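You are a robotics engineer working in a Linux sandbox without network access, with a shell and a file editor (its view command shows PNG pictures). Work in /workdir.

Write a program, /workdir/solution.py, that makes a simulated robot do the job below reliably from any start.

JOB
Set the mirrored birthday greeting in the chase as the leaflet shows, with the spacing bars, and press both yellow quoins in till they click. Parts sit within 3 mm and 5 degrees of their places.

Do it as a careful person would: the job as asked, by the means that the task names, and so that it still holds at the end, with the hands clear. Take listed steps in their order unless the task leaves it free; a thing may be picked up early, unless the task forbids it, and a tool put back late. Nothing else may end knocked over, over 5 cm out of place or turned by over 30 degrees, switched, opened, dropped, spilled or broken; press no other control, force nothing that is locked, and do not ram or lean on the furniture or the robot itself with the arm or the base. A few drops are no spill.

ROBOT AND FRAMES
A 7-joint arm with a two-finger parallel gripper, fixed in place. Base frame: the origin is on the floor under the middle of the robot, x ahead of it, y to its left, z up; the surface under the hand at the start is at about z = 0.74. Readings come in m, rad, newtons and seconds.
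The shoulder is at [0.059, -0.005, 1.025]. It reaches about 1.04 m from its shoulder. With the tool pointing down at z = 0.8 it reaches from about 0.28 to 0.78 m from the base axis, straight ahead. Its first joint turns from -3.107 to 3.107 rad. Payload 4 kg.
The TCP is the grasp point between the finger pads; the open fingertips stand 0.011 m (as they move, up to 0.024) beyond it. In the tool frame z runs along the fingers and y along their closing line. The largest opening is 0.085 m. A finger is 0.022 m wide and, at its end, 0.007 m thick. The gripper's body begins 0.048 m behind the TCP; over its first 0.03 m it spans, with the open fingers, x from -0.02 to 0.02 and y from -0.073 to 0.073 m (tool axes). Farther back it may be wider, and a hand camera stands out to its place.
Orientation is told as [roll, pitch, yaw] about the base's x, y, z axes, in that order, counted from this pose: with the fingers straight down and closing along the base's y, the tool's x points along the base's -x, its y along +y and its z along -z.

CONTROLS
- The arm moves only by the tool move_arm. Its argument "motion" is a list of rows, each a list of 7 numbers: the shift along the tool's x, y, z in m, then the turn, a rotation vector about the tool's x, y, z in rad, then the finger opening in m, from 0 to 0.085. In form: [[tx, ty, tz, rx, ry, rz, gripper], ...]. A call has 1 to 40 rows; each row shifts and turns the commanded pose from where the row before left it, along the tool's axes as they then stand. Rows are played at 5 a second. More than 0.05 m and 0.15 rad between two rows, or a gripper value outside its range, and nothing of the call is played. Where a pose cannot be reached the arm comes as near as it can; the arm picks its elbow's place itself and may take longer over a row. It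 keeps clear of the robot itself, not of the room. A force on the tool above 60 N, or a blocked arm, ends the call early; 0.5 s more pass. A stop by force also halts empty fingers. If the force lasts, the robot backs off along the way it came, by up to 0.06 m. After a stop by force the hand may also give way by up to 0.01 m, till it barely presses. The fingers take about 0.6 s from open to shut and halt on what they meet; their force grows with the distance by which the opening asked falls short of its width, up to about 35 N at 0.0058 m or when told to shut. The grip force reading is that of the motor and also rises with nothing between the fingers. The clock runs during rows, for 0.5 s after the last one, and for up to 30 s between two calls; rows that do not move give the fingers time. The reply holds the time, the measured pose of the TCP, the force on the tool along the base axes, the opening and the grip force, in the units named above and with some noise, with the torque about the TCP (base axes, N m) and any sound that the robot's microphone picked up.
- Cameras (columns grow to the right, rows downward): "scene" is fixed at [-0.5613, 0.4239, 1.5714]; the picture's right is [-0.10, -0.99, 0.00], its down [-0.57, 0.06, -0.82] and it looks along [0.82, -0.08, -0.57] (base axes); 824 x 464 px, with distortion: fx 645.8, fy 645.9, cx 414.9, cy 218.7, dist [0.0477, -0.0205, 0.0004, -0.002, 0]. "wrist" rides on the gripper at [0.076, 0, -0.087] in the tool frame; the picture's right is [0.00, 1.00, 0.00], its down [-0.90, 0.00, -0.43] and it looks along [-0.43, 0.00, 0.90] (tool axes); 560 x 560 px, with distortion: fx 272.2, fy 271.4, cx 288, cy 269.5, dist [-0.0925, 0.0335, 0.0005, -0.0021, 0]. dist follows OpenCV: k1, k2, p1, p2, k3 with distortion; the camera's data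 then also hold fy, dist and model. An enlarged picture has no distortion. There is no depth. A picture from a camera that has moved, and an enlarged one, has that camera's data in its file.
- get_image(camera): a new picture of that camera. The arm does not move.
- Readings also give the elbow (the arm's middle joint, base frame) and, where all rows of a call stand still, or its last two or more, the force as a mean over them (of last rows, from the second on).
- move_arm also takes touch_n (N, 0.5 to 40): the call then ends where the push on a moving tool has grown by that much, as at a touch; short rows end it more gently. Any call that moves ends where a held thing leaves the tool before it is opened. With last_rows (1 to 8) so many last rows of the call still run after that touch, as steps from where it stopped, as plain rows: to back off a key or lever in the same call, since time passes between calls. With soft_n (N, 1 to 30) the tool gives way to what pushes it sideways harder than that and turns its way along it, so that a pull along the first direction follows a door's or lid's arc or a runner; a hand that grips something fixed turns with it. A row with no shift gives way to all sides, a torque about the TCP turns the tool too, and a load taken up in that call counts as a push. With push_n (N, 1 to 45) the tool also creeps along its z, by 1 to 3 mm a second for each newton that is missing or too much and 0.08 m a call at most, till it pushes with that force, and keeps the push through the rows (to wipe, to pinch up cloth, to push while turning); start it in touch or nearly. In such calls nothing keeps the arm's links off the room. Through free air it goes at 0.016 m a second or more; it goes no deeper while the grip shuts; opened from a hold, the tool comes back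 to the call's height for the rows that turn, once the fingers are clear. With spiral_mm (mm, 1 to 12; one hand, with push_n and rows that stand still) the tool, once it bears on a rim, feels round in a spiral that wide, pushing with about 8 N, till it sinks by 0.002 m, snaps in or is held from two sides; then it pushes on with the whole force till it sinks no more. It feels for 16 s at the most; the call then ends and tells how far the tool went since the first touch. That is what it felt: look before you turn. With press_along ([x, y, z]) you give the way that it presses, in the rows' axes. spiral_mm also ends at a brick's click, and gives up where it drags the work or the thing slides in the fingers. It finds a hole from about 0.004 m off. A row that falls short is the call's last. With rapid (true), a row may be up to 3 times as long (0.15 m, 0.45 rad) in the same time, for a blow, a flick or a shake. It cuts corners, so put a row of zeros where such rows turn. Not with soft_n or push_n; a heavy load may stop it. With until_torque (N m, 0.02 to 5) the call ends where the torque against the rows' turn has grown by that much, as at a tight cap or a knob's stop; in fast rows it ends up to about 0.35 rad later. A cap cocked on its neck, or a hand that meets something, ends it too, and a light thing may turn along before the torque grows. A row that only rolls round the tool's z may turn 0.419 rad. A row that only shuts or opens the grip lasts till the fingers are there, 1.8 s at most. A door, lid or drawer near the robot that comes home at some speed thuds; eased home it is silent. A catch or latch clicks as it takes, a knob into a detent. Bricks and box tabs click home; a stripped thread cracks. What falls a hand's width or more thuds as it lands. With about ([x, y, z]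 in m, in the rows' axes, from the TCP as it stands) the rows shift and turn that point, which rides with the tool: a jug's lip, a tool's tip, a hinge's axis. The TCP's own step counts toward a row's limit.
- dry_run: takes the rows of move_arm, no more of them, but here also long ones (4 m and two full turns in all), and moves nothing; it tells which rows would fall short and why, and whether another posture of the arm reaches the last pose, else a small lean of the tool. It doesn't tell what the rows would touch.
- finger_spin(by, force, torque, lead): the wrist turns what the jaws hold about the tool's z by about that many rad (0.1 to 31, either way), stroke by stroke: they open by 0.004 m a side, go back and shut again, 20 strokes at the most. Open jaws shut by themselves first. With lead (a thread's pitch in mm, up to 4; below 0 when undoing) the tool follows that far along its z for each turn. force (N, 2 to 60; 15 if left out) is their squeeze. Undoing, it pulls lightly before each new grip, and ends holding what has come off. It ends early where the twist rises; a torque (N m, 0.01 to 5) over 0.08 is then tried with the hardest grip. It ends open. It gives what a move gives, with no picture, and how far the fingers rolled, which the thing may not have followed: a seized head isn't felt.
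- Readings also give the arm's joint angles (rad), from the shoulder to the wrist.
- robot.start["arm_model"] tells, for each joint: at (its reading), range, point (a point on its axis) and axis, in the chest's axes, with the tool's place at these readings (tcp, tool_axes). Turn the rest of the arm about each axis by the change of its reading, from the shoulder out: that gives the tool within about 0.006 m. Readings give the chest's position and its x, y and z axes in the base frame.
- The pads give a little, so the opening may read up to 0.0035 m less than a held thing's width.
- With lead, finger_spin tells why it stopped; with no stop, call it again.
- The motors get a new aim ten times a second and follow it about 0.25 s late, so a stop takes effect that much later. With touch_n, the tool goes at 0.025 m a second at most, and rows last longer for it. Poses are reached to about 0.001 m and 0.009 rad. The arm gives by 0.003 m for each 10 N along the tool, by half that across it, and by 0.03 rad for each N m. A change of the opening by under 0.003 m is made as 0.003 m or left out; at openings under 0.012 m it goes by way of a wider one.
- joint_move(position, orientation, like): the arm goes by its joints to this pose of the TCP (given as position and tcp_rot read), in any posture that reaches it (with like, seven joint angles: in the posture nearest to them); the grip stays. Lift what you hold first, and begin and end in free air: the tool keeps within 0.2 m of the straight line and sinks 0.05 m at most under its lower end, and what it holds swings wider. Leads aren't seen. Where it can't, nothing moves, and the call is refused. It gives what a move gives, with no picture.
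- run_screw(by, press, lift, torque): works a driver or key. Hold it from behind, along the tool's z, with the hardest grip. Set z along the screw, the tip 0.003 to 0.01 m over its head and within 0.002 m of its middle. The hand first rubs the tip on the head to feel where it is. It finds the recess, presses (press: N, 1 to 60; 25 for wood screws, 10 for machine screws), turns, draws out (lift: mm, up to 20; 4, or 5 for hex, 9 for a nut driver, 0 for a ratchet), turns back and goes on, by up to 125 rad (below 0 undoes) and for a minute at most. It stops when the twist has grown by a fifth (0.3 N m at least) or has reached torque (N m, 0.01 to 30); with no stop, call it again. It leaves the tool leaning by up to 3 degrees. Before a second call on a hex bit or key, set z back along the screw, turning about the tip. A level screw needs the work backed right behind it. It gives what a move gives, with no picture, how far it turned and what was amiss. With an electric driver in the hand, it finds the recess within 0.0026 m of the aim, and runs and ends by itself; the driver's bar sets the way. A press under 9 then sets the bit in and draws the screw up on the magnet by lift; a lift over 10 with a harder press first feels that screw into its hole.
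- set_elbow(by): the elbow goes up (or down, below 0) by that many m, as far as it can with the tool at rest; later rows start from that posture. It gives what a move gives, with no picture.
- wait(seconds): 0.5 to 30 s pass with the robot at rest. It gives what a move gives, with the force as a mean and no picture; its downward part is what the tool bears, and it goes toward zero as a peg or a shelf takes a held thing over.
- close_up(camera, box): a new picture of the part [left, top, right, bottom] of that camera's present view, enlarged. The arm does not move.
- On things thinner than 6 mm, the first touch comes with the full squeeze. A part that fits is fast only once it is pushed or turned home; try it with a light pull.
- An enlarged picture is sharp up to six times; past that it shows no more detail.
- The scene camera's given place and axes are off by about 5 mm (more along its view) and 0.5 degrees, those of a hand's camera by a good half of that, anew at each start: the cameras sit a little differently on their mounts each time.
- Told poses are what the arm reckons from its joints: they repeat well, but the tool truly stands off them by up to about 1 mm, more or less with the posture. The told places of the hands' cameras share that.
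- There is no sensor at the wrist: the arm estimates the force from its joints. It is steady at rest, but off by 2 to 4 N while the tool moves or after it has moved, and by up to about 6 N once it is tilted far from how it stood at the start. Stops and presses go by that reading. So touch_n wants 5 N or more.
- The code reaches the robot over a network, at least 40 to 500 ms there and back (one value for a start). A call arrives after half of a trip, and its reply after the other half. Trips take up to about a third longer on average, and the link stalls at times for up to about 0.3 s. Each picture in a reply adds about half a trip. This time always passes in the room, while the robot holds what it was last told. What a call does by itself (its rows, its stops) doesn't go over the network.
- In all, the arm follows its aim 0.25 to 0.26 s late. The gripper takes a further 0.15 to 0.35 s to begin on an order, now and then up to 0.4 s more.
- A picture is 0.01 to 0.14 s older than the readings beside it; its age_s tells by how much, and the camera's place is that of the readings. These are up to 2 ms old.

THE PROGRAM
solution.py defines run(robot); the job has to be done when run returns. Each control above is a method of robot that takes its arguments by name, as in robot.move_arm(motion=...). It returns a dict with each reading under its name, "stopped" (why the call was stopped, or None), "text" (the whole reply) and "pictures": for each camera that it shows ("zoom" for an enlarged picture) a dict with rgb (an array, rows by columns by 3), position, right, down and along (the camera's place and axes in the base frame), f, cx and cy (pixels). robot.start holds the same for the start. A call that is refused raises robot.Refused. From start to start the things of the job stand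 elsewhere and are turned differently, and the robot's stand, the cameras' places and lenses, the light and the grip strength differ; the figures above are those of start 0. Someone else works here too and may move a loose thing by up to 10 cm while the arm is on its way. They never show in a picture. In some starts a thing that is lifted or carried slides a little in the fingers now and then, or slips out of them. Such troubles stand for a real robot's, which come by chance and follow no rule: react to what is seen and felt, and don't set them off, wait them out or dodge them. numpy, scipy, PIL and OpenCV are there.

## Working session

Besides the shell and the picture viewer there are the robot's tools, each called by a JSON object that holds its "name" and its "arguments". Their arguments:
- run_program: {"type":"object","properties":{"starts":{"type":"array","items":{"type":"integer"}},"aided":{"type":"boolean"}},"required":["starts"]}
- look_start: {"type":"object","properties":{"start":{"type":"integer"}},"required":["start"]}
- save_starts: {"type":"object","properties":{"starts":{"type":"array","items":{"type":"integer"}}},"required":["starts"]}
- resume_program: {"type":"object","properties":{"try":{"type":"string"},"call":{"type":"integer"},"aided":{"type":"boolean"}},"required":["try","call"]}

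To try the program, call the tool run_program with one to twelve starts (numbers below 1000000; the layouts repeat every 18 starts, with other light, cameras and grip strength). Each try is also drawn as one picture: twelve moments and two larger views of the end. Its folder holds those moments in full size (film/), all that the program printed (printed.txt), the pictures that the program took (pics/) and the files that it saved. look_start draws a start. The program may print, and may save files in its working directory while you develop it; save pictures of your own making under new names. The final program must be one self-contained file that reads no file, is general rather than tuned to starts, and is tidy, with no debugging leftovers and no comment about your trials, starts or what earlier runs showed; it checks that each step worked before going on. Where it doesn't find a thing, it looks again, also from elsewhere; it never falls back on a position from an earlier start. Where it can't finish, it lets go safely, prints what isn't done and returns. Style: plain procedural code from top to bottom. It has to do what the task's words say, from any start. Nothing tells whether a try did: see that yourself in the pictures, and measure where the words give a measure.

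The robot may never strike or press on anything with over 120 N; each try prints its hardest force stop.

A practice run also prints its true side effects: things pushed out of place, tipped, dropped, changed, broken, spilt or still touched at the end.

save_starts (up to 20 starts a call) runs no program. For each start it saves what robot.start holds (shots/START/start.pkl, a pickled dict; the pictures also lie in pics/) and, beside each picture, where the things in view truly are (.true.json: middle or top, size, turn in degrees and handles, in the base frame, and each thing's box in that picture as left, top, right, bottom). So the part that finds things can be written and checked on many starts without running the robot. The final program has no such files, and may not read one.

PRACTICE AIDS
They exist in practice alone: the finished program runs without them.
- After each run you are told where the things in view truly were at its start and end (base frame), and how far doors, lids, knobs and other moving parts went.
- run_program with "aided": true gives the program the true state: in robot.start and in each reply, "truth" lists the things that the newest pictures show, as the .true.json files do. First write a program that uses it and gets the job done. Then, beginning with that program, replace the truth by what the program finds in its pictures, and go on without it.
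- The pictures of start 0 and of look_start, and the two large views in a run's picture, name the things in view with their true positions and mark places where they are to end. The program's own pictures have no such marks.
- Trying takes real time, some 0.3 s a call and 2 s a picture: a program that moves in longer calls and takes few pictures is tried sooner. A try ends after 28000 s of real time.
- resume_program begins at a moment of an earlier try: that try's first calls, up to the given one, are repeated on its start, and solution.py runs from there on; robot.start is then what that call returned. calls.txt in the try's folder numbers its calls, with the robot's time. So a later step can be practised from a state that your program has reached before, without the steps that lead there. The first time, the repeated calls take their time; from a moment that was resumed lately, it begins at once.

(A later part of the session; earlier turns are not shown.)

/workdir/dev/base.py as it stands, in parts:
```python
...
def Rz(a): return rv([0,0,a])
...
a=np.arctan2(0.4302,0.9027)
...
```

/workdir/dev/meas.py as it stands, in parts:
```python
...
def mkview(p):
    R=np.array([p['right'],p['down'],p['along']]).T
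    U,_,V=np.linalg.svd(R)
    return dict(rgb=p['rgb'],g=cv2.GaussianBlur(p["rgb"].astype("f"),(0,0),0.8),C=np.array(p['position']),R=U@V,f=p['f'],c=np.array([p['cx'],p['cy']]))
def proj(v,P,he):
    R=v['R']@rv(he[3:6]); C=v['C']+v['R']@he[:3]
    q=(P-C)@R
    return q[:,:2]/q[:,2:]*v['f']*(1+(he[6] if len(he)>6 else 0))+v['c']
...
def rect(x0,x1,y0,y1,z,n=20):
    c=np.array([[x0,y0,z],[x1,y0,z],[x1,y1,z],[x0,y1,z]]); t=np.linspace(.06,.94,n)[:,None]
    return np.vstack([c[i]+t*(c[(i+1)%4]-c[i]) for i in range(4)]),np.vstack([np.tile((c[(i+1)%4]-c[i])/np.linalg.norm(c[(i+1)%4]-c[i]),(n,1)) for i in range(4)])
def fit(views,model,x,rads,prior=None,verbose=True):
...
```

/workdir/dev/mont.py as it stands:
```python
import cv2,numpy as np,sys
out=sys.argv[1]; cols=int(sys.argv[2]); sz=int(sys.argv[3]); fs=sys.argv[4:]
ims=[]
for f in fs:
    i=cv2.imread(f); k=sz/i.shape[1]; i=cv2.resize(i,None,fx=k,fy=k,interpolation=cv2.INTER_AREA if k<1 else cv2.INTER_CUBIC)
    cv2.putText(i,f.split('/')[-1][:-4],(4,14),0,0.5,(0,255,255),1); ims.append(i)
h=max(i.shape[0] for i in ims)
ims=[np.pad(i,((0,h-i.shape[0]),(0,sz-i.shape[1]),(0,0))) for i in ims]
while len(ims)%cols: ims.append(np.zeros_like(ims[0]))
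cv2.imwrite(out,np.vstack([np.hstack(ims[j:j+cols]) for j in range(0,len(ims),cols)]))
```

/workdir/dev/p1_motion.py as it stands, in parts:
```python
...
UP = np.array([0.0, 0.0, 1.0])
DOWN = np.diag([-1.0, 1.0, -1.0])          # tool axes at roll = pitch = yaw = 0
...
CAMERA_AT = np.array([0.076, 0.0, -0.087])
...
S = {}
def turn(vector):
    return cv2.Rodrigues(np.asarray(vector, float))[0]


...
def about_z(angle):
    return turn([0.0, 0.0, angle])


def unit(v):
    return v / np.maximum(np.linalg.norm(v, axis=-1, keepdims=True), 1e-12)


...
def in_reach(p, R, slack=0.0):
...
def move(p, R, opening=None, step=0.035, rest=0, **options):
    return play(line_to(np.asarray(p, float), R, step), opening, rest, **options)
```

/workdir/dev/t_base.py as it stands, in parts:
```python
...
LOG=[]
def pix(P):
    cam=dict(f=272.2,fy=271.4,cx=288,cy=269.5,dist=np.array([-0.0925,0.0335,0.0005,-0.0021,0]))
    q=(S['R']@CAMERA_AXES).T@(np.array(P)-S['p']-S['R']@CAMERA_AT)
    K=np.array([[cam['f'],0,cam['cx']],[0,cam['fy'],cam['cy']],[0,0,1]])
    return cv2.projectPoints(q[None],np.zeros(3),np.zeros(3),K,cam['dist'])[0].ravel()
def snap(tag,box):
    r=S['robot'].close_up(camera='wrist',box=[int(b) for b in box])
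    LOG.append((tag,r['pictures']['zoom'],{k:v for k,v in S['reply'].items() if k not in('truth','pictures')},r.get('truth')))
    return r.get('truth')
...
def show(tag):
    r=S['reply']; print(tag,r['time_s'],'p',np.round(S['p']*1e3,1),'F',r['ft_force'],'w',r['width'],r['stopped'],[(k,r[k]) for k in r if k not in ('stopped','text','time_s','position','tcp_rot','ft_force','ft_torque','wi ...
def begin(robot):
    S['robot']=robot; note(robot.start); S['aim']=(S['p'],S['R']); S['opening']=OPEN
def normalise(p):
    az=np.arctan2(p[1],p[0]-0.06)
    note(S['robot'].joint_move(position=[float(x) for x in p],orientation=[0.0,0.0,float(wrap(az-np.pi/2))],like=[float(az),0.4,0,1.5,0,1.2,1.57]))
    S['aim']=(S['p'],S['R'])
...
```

View /workdir/v/a.png

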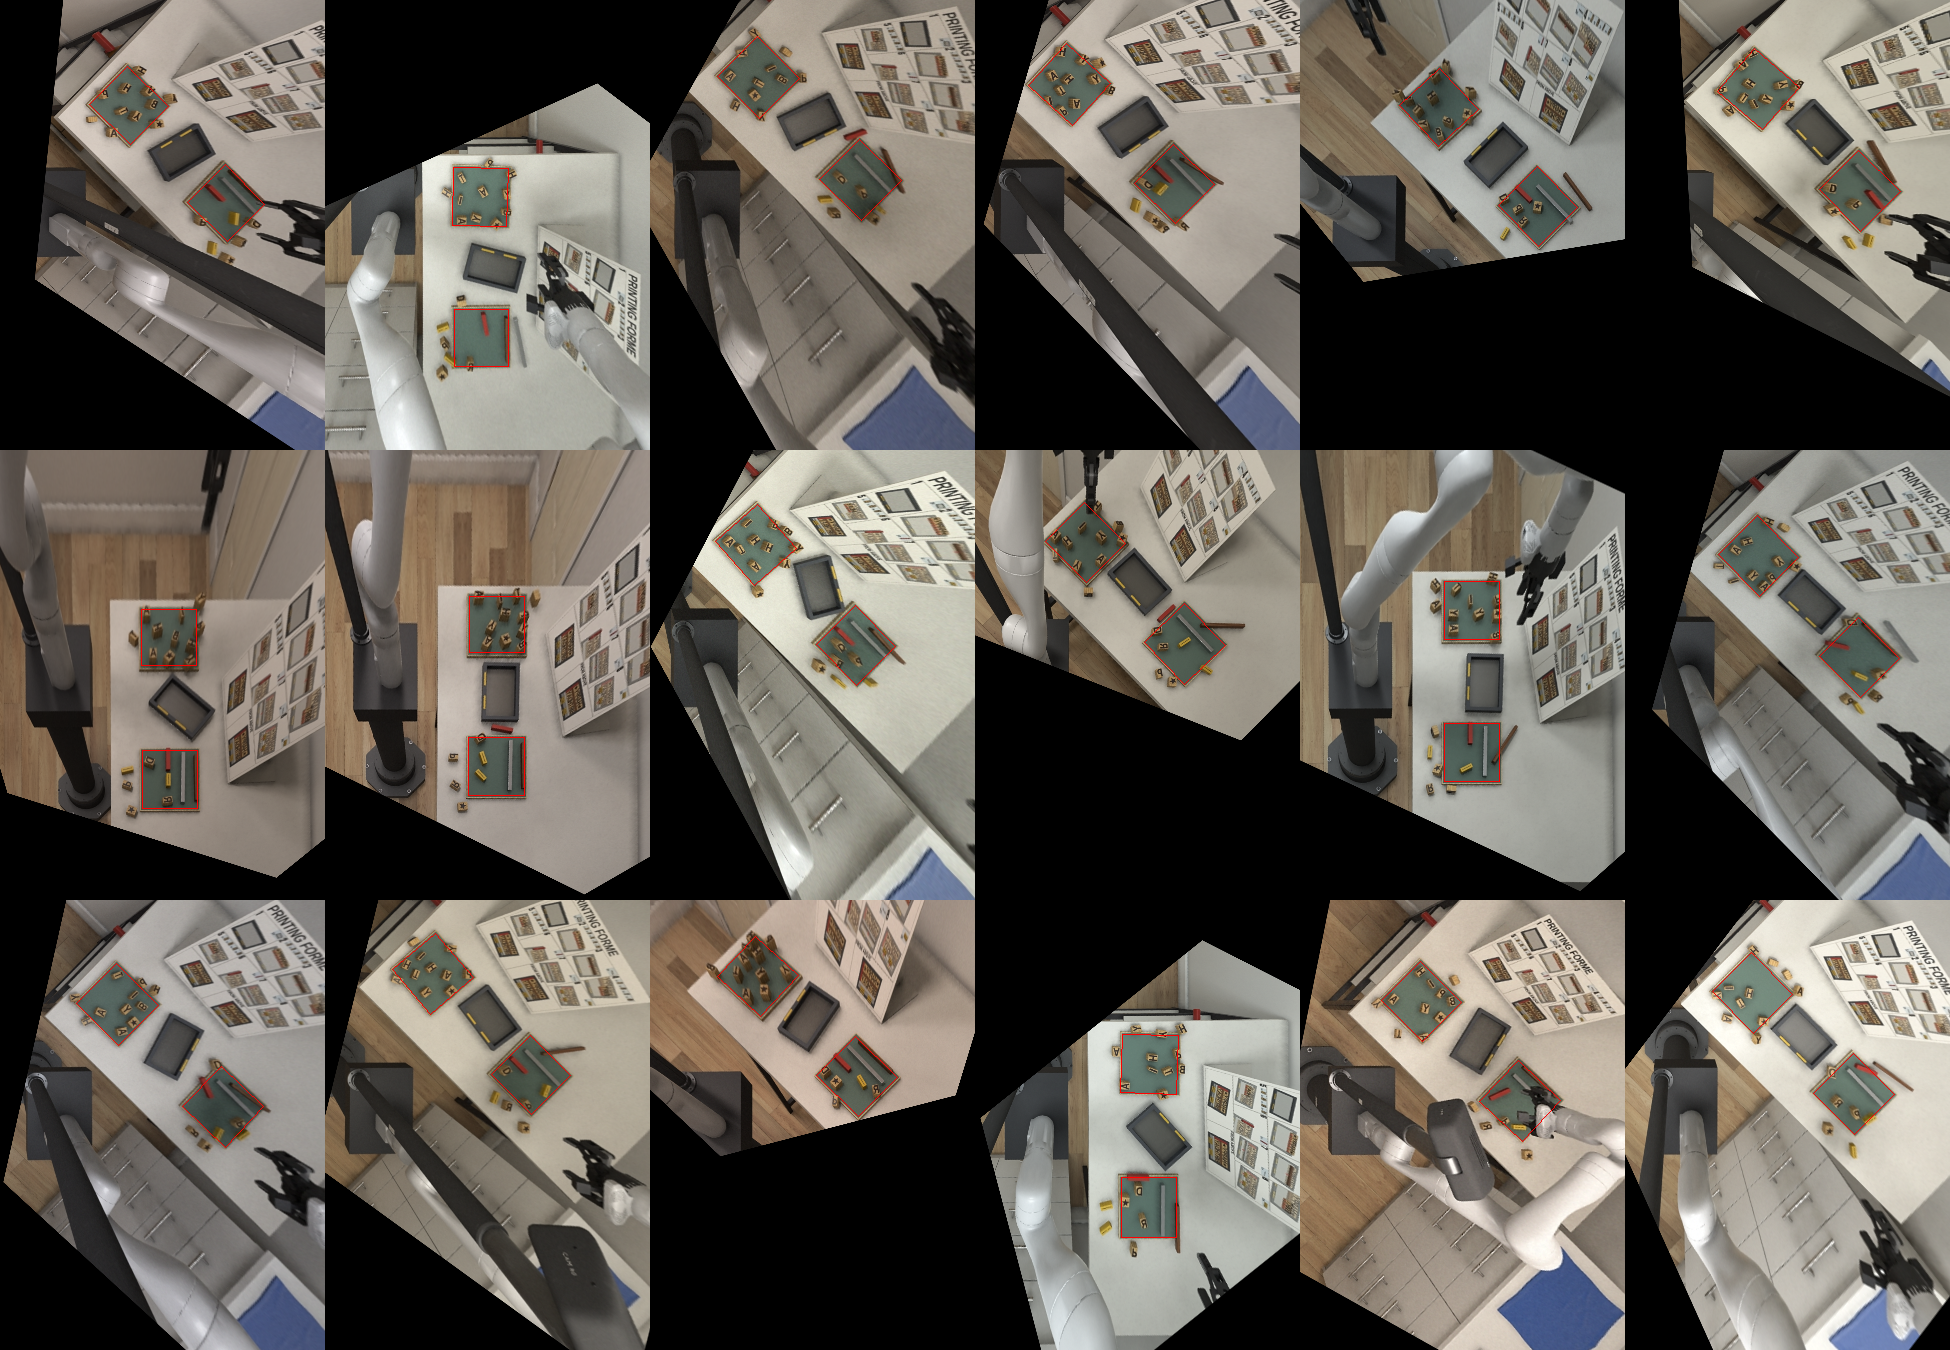

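```bash
cd /workdir/dev && cat > gl.py <<'EOF'
from meas import *
import json
np.set_printoptions(suppress=True,precision=2,linewidth=170)
he=np.load('he_3.npy')[:6]
T=json.load(open('/workdir/shots/3/pics/000_scene.true.json'))['things'][1:]
import glob
out={}
ims=[]
for nm,num in (('*',44),('H',48),('A',51),('P',55),('Y',63),('B',70),('I',74),('R',78),('T',82),('D',90)):
    f=f'/workdir/runs/005_start3/pics/{num:03d}_zoom'
    j=json.load(open(f+'.json')); j['rgb']=cv2.imread(f+'.png')[...,::-1]; v=mkview(j)
    t=min(T,key=lambda t:np.linalg.norm(proj(v,np.array([t['centre']]),he)[0]-280))
    w=t['size'][0]; z0=t['foot_top_z'][0]
    def model(x,i):
        P,Tn=rect(-x[3]/2,x[3]/2,-x[4]/2,x[4]/2,0,14); R=Rz(x[2]); c=np.r_[x[:2],z0+.020]
        return P@R.T+c,Tn@R.T,he,np.ones(len(P),bool)
    x=np.r_[t['centre'][:2],np.radians(t['yaw']),w,.036]; x0=x.copy()
    x=fit([v],model,x,[2.5,1.5,1],prior=lambda x:(x[3:]-x0[3:])*1e4,verbose=False)
    x=fit([v],model,x,[.6,.5],prior=lambda x:(x[3:]-x0[3:])*1e2,verbose=False)
    R=Rz(x[2]); c=np.r_[x[:2],z0+.023]
    print(nm,t['name'],(x-x0)*1e3,x[3:]*1e3,'cam',(v['C']-c)@R*1e3)
    g=(np.arange(400)-199.5)*1e-4; X,Y=np.meshgrid(g[30:370],-g); P=np.stack([X,Y,0*X],-1).reshape(-1,3)@R.T+c
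    o=cv2.remap(v['rgb'],proj(v,P,he).reshape(400,340,2).astype('f'),None,cv2.INTER_CUBIC)
    out[nm]=(o,(v['C']-c)@R); ims.append(o[...,::-1])
pickle.dump(out,open('gl.pkl','wb'))
cv2.imwrite('/workdir/v/a.png',np.vstack([np.hstack(ims[:5]),np.hstack(ims[5:])]))
EOF
python3 gl.py
```

```text
* star block [-1.12 -0.07  4.57 -0.09 -0.02] [29.91 35.98] cam [-24.73  -4.62 229.1 ]
H letter h block [-0.5  -0.12  1.06  0.13  0.15] [24.13 36.15] cam [  5.71 -24.69 227.6 ]
A letter a block [-0.73  0.43  2.47  0.05  0.21] [27.05 36.21] cam [-20.17 -13.86 228.8 ]
P letter p block [-0.49 -0.26  4.95 -0.01  0.15] [20.99 36.15] cam [ 23.55   8.5  227.1 ]
Y letter y block [-0.28 -0.24 -4.49  0.06  0.18] [26.06 36.18] cam [-22.32 -15.56 225.9 ]
B letter b block [-0.6   0.25  5.09  0.03  0.06] [22.03 36.06] cam [ 11.37  22.02 228.4 ]
I letter i block [-0.98 -0.41  8.13 -0.11  0.19] [11.89 36.19] cam [-15.56 -17.16 228.2 ]
R letter r block [-0.99  0.44  6.38  0.29  0.5 ] [23.29 36.5 ] cam [-12.89  21.86 227.2 ]
T letter t block [-0.63 -0.13 -3.53  0.01  0.15] [20.01 36.15] cam [ 21.    13.06 225.2 ]
D letter d block [-0.75 -0.4   5.06  0.43  0.35] [25.43 36.35] cam [-15.67  19.55 225.  ]
```

View /workdir/v/a.png

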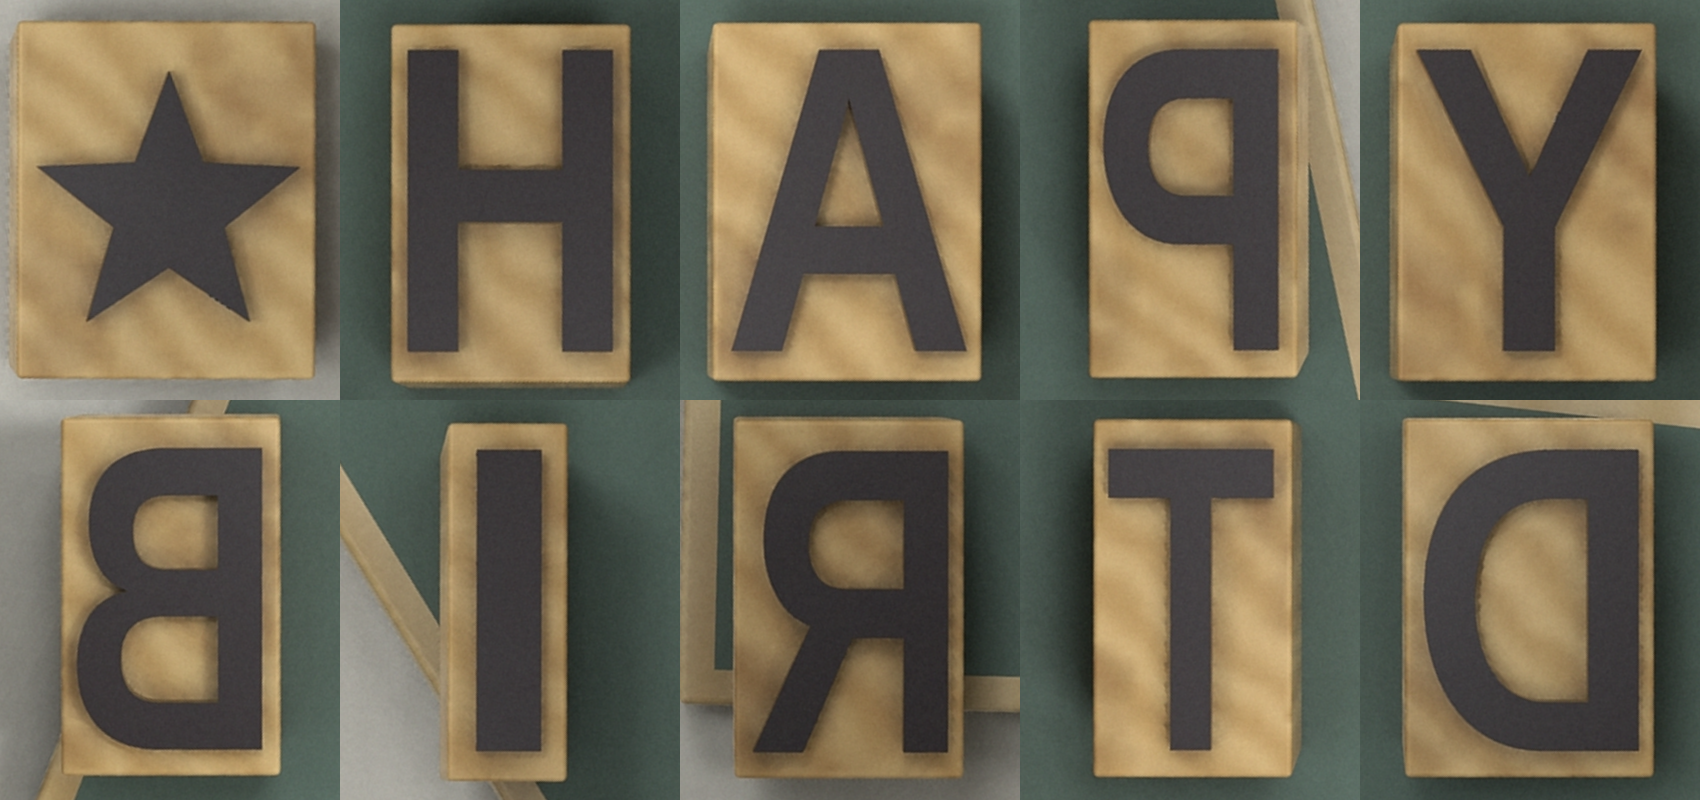

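```bash
cd /workdir/dev && cat > gl2.py <<'EOF'
import pickle, numpy as np, cv2
D=pickle.load(open('gl.pkl','rb')); ims=[]
for nm,(o,cam) in D.items():
    f=cv2.GaussianBlur(o.astype('f'),(0,0),1)
    m=((f[...,0]-f[...,2]<24)&(f[...,1]-f[...,0]<4)&(f.sum(2)<330)).astype('u1')
    n,lab=cv2.connectedComponents(cv2.morphologyEx(m,cv2.MORPH_OPEN,np.ones((2,2))))
    best=max(range(1,n),key=lambda k:(lab[100:300,110:230]==k).sum()); m=(lab==best).astype('f')
    sh=cam[:2]/cam[2]*30*[1,-1]*0.8
    m2=cv2.warpAffine(m,np.array([[1,0,-sh[0]],[0,1,-sh[1]]]),(340,400)); m=(np.minimum(m,m2)>.5).astype('u1')
    cs=[c for c in cv2.findContours(m,cv2.RETR_CCOMP,cv2.CHAIN_APPROX_NONE)[0] if cv2.contourArea(c)>300]
    polys=[(cv2.approxPolyDP(c,2.6,True)[:,0]-[169.5,199.5])*[1,-1] for c in cs]
    print(nm,[np.round(p).astype(int).tolist() for p in polys])
EOF
python3 gl2.py
```

```text
* [[[2, 122], [-34, 36], [-124, 32], [-52, -28], [-76, -118], [2, -68], [78, -118], [56, -28], [128, 30], [36, 38]]]
H [[[-98, 148], [-100, -148], [-52, -148], [-52, -32], [-48, -20], [50, -20], [54, -26], [54, -148], [100, -148], [102, 146], [54, 146], [54, 46], [50, 30], [-46, 30], [-52, 36], [-52, 148]]]
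A [[[-26, 148], [-114, -148], [-110, -150], [-68, -150], [-50, -86], [-40, -74], [46, -74], [70, -148], [74, -150], [116, -150], [30, 144], [18, 148]], [[2, 90], [12, 70], [36, -24], [32, -28], [-16, -28], [-32, -24], [-18, 34]]]
P [[[-42, 142], [-54, 134], [-70, 116], [-82, 88], [-84, 44], [-74, 0], [-62, -20], [-36, -40], [-16, -44], [42, -46], [46, -148], [84, -150], [84, 148], [-12, 148]], [[-32, 92], [-4, 102], [40, 100], [44, 98], [46, 36], [42, 4], [-8, 2], [-22, 6], [-34, 14], [-42, 32], [-44, 60], [-40, 80]]]
Y [[[-106, 148], [-22, -26], [-22, -148], [24, -150], [26, -28], [110, 148], [60, 146], [16, 50], [2, 26], [-16, 54], [-58, 146]]]
B [[[-46, 140], [-66, 124], [-78, 92], [-80, 68], [-74, 40], [-50, 8], [-78, -14], [-88, -34], [-92, -76], [-84, -106], [-68, -130], [-40, -146], [-18, -150], [90, -150], [90, 146], [-16, 148]], [[-42, -32], [-30, -22], [-12, -16], [46, -20], [50, -26], [48, -104], [-12, -106], [-38, -98], [-46, -84], [-50, -60]], [[-32, 90], [-20, 100], [-6, 104], [46, 102], [50, 84], [48, 30], [-8, 26], [-28, 34], [-38, 54], [-38, 76]]]
I [[[-28, 148], [-30, -148], [32, -150], [32, 146]]]
R [[[-38, 140], [-66, 118], [-82, 84], [-84, 48], [-78, 16], [-66, -8], [-44, -26], [-40, -34], [-94, -152], [-48, -152], [-2, -50], [8, -40], [26, -38], [52, -40], [56, -44], [56, -152], [96, -152], [98, 144], [-10, 146]], [[-32, 84], [-20, 94], [-6, 98], [52, 98], [56, 76], [56, 8], [-8, 8], [-26, 14], [-38, 34], [-40, 48], [-40, 66]]]
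T [[[-78, 148], [-78, 102], [-28, 102], [-18, 96], [-18, -148], [18, -150], [20, 98], [24, 102], [80, 102], [82, 144], [72, 148]]]
D [[[-42, 130], [-62, 116], [-80, 94], [-94, 64], [-100, 36], [-100, -38], [-94, -64], [-80, -98], [-56, -128], [-16, -148], [4, -152], [108, -150], [108, 146], [4, 146]], [[0, 98], [54, 100], [60, 94], [62, -102], [58, -106], [10, -106], [-14, -98], [-36, -74], [-48, -48], [-54, 2], [-46, 52], [-32, 78]]]
```

```bash
cd /workdir && cat > dev/t_collect.py <<'EOF'
def mats_in(p):
    R=np.array([p['right'],p['down'],p['along']]).T
    xs=np.arange(-.2,1.1,.004); ys=np.arange(-.9,.9,.004)
    P=np.stack([*np.meshgrid(xs,ys),np.full((len(ys),len(xs)),.749)],-1)
    q=(P-p['position'])@R; uv=(q[...,:2]/np.maximum(q[...,2:],.01)*p['f']+[p['cx'],p['cy']]).astype('f')
    o=cv2.remap(p['rgb'],uv,None,cv2.INTER_LINEAR)
    L=np.log(cv2.GaussianBlur(o.astype('f'),(0,0),1)+4); ok=o.sum(2)>30
    im=np.log(p['rgb'].astype('f')+4); br=im.sum(2); w=np.median((im-im.mean(2,keepdims=True))[br>np.percentile(br,60)],0)
    L=L-w
    g=((L[...,1]-L[...,0]>.10)&(L[...,1]-L[...,2]>-.0)&ok).astype('u1')
    g=cv2.morphologyEx(g,cv2.MORPH_OPEN,np.ones((3,3))); g=cv2.morphologyEx(g,cv2.MORPH_CLOSE,np.ones((11,11)))
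    cs=sorted(cv2.findContours(g,0,2)[0],key=cv2.contourArea)[-2:]
    return sorted([np.array([xs[0]+r[0][0]*.004,ys[0]+r[0][1]*.004,.755]) for r in map(cv2.minAreaRect,cs)],key=lambda c:-c[1])
def look(tag,target,span,dist,side,psi,ahead=0.12,out=0.0):
    az=np.arctan2(target[1],target[0]-.06)
    for lean in np.arange(out,0.8,.05):
        R=turn(-lean*np.array([-np.sin(az),np.cos(az),0]))@about_z(az+psi)@DOWN
        p=target-R@(np.array([-ahead,side,1])*dist+CAMERA_AT)
        if in_reach(p,R,0.01): break
    else: print('no view',tag); return
    ok=move(p,R,rest=3)
    if not ok: show('off'); 
    u=np.array([pix(target+R@np.array([a,b,0])*span/2) for a,b in ((1,0),(-1,0),(0,1),(0,-1))])
    half=min(280,max(47,np.ptp(u,axis=0).max()/2)); c=np.clip((u.max(0)+u.min(0))/2,half,560-half)
    snap(tag,[c[0]-half,c[1]-half,c[0]+half,c[1]+half]); print(tag,round(lean,2),int(half),S['reply']['time_s'])
def run(robot):
    begin(robot)
    sc=robot.close_up(camera='scene',box=[0,0,824,464])['pictures']['zoom']
    LOG.append(('scene',sc,{},robot.start.get('truth')))
    A,B=mats_in(sc); M=(A+B)/2
    az=np.arctan2(A[1],A[0]-.06)
    normalise([0.06+0.42*np.cos(az),0.42*np.sin(az),1.05])
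    back=unit(np.cross(UP,B-A))
    for side in (-.3,.3): look('A',A,.44,.44,side,-np.pi/2)
    for side in (-.3,.3): look('A',A,.44,.44,side,-np.pi)
    for side in (-.35,0,.35): look('M',M+.1*back+[0,0,.04],.8,.44,side,-np.pi,ahead=0.1,out=.3)
    for side in (-.3,.3): look('B',B,.44,.44,side,-np.pi)
    for side in (-.3,.3): look('B',B,.44,.44,side,-np.pi/2)
    C=np.array(robot.start['truth'][0]['centre'])
    for psi,dist,side,out in ((-1.0,.28,.35,0),(-1.0,.28,-.35,0),(-3.1,.22,0,0),(-3.1,.3,0,.45),(-5.2,.28,.35,0),(-5.2,.28,-.35,0)): look('C',C,.28,dist,side,psi,out=out)
    pickle.dump(LOG,open('log.pkl','wb'))
EOF
cat dev/p1_motion.py dev/t_base.py dev/t_collect.py > solution.py
```

```text
(no output)
```

{"name": "run_program", "arguments": {"starts": [18,19], "aided": true}}

```text
start 18: the program ran to its end; ended at 72 s after 36 calls; force stops 0; side effects: none; picture: runs/012_start18/film.png
truly, at the start (base frame, m): steel chase middle [0.548, 0.291, 0.75], turned -151.0 degrees; star block middle [0.733, -0.144, 0.752], turned 148.0 degrees; letter h block middle [0.305, 0.55, 0.761], turned -32.0 degrees; letter a block middle [0.257, 0.374, 0.757], turned 6.0 degrees; letter p block middle [0.217, 0.527, 0.761], turned 13.0 degrees; letter p block middle [0.616, 0.016, 0.757], turned -176.0 degrees; letter y block middle [0.346, 0.439, 0.761], turned 148.0 degrees; star block middle [0.435, 0.407, 0.761], turned -79.0 degrees; letter b block middle [0.414, 0.486, 0.761], turned -25.0 degrees; letter i block middle [0.185, 0.426, 0.746], turned 41.0 degrees; letter r block middle [0.775, -0.07, 0.758], turned 3.0 degrees; letter t block middle [0.292, 0.46, 0.761], turned -66.0 degrees; letter h block middle [0.366,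 0.62, 0.761], turned 60.0 degrees; letter d block middle [0.825, 0.005, 0.761], turned 51.0 degrees; letter a block middle [0.4, 0.54, 0.761], turned 140.0 degrees; letter y block middle [0.499, 0.509, 0.757], turned 175.0 degrees
truly, at the end (base frame, m): steel chase middle [0.548, 0.291, 0.75], turned -151.0 degrees; star block middle [0.733, -0.144, 0.752], turned 148.0 degrees; letter h block middle [0.305, 0.55, 0.761], turned -32.0 degrees; letter a block middle [0.257, 0.374, 0.757], turned 6.0 degrees; letter p block middle [0.217, 0.527, 0.761], turned 13.0 degrees; letter y block middle [0.346, 0.439, 0.761], turned 148.0 degrees; star block middle [0.435, 0.407, 0.761], turned -79.0 degrees; letter b block middle [0.414, 0.486, 0.761], turned -25.0 degrees; letter i block middle [0.185, 0.426, 0.746], turned 41.0 degrees; letter r block middle [0.775, -0.07, 0.758], turned 3.0 degrees; letter t block middle [0.292, 0.46, 0.761], turned -66.0 degrees; letter h block middle [0.366, 0.62, 0.761], turned 60.0 degrees; letter d block middle [0.825, 0.005, 0.761], turned 51.0 degrees; letter a block middle [0.4, 0.54, 0.761], turned 140.0 degrees; letter y block middle [0.499, 0.509, 0.757], turned 175.0 degrees; red spacing bar middle [0.68, 0.127, 0.756], turned 45.0 degrees
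A 0.2 148 16.3
A 0.0 147 19.0
A 0.0 148 23.0
A 0.0 147 26.2
M 0.3 280 31.0
M 0.3 280 33.6
M 0.3 280 36.1
B 0.15 149 40.9
B 0.15 148 44.0
B 0.35 147 48.2
B 0.0 147 50.6
C 0.0 146 53.8
C 0.0 147 56.6
C 0.0 195 61.1
C 0.45 138 63.5
C 0.0 148 68.8
C 0.0 148 71.6

start 19: the program ran to its end; ended at 63 s after 34 calls; force stops 0; side effects: none; picture: runs/012_start19/film.png
truly, at the start (base frame, m): steel chase middle [0.483, -0.178, 0.75], turned 165.0 degrees; star block middle [0.273, -0.6, 0.752], turned -49.0 degrees; letter h block middle [0.292, 0.126, 0.756], turned -119.0 degrees; letter a block middle [0.434, 0.133, 0.761], turned -151.0 degrees; letter p block middle [0.459, 0.242, 0.758], turned -39.0 degrees; letter p block middle [0.283, -0.482, 0.752], turned 37.0 degrees; letter y block middle [0.529, 0.123, 0.761], turned 9.0 degrees; star block middle [0.488, 0.004, 0.761], turned -42.0 degrees; letter b block middle [0.528, 0.052, 0.761], turned 84.0 degrees; letter i block middle [0.344, 0.102, 0.761], turned -13.0 degrees; letter r block middle [0.382, -0.554, 0.761], turned -6.0 degrees; letter t block middle [0.351, 0.188, 0.761], turned 28.0 degrees; letter h block middle [0.547, 0.2, 0.761], turned -66.0 degrees; letter d block middle [0.349, -0.309, 0.752], turned -78.0 degrees; letter a block middle [0.35, 0.021, 0.761], turned -91.0 degrees; letter y block middle [0.407, 0.03, 0.761], turned 71.0 degrees
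truly, at the end (base frame, m): steel chase middle [0.483, -0.178, 0.75], turned 165.0 degrees; letter h block middle [0.292, 0.126, 0.756], turned -119.0 degrees; letter a block middle [0.434, 0.133, 0.761], turned -151.0 degrees; letter p block middle [0.459, 0.242, 0.758], turned -39.0 degrees; letter p block middle [0.283, -0.482, 0.752], turned 37.0 degrees; letter y block middle [0.529, 0.123, 0.761], turned 9.0 degrees; star block middle [0.488, 0.004, 0.761], turned -42.0 degrees; letter b block middle [0.528, 0.052, 0.761], turned 84.0 degrees; letter i block middle [0.344, 0.102, 0.761], turned -13.0 degrees; letter r block middle [0.382, -0.554, 0.761], turned -6.0 degrees; letter t block middle [0.351, 0.188, 0.761], turned 28.0 degrees; letter h block middle [0.547, 0.2, 0.761], turned -66.0 degrees; letter d block middle [0.349, -0.309, 0.752], turned -78.0 degrees; letter a block middle [0.35, 0.021, 0.761], turned -91.0 degrees; letter y block middle [0.407, 0.03, 0.761], turned 71.0 degrees; brown spacing bar middle [0.53, -0.463, 0.756], turned -89.0 degrees
A 0.0 147 14.2
A 0.0 146 17.0
A 0.0 147 20.7
A 0.0 147 23.6
M 0.3 280 27.9
M 0.3 280 30.3
M 0.3 280 32.5
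B 0.0 147 37.0
B 0.0 147 39.9
B 0.2 148 43.7
B 0.0 147 46.2
C 0.0 147 49.1
C 0.0 147 51.5
C 0.0 195 56.0
no view C
C 0.0 146 60.5
C 0.0 147 63.0
```

```bash
cd /workdir && python3 dev/mont.py v/a.png 4 480 $(ls runs/012_start18/pics/*zoom*.png | sed -n 2,13p)
```

```text
(no output)
```

View /workdir/v/a.png

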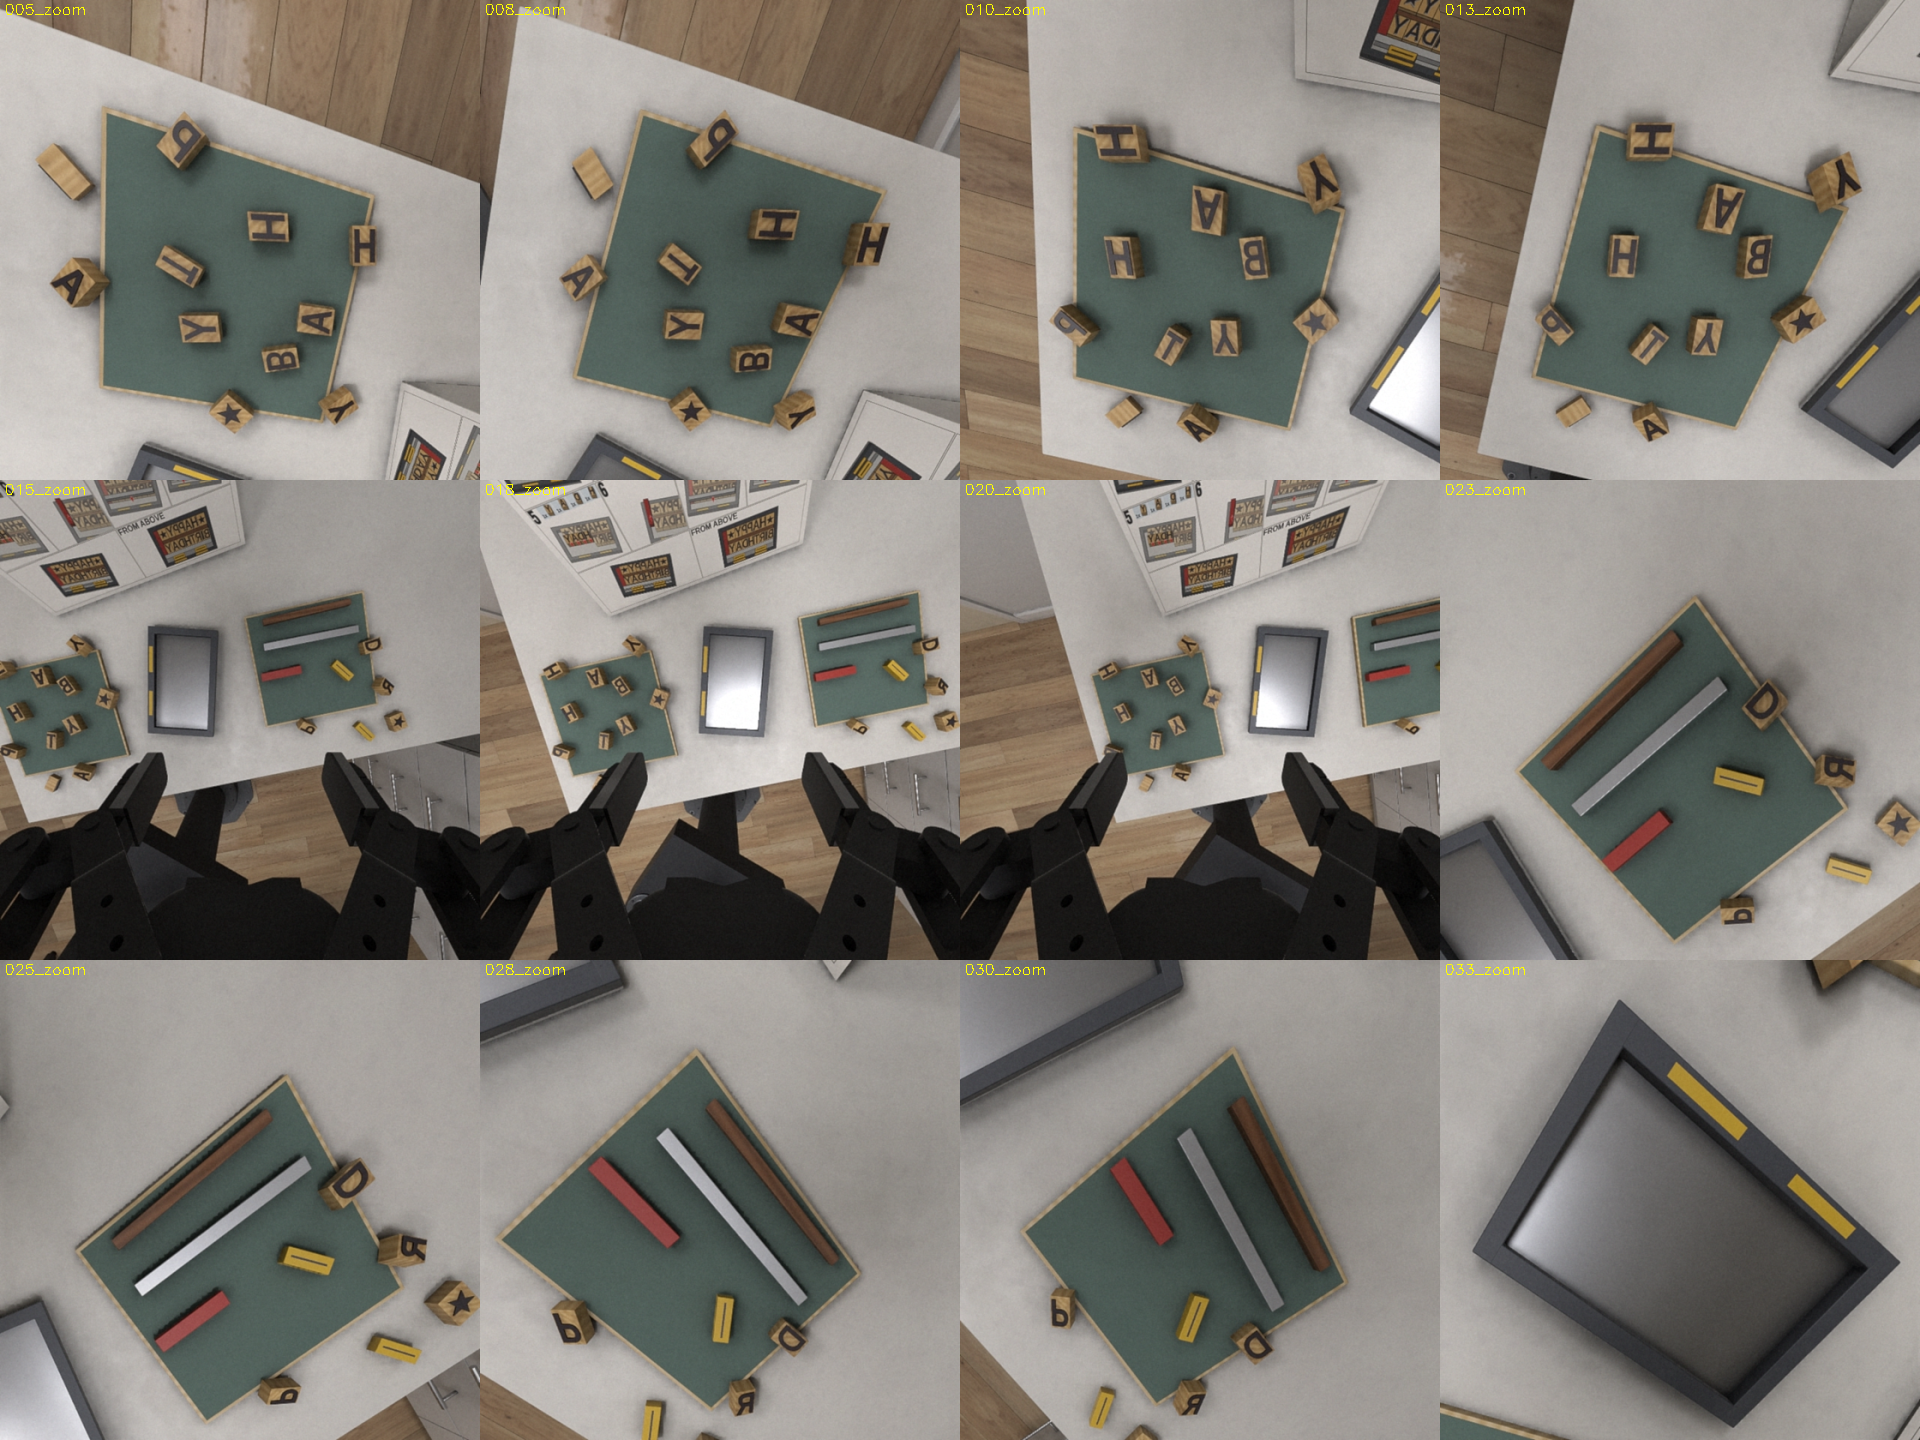

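```bash
cd /workdir && sed -i 's/,\.44,\.44,side/,.54,.48,side/; s/; print(tag,round(lean,2),int(half),S\[.reply.\]\[.time_s.\])//' dev/t_collect.py && grep -n "54" dev/t_collect.py && cat dev/p1_motion.py dev/t_base.py dev/t_collect.py > solution.py
```

```text
34:    for side in (-.3,.3): look('A',A,.54,.48,side,-np.pi/2)
35:    for side in (-.3,.3): look('A',A,.54,.48,side,-np.pi)
37:    for side in (-.3,.3): look('B',B,.54,.48,side,-np.pi)
38:    for side in (-.3,.3): look('B',B,.54,.48,side,-np.pi/2)
```

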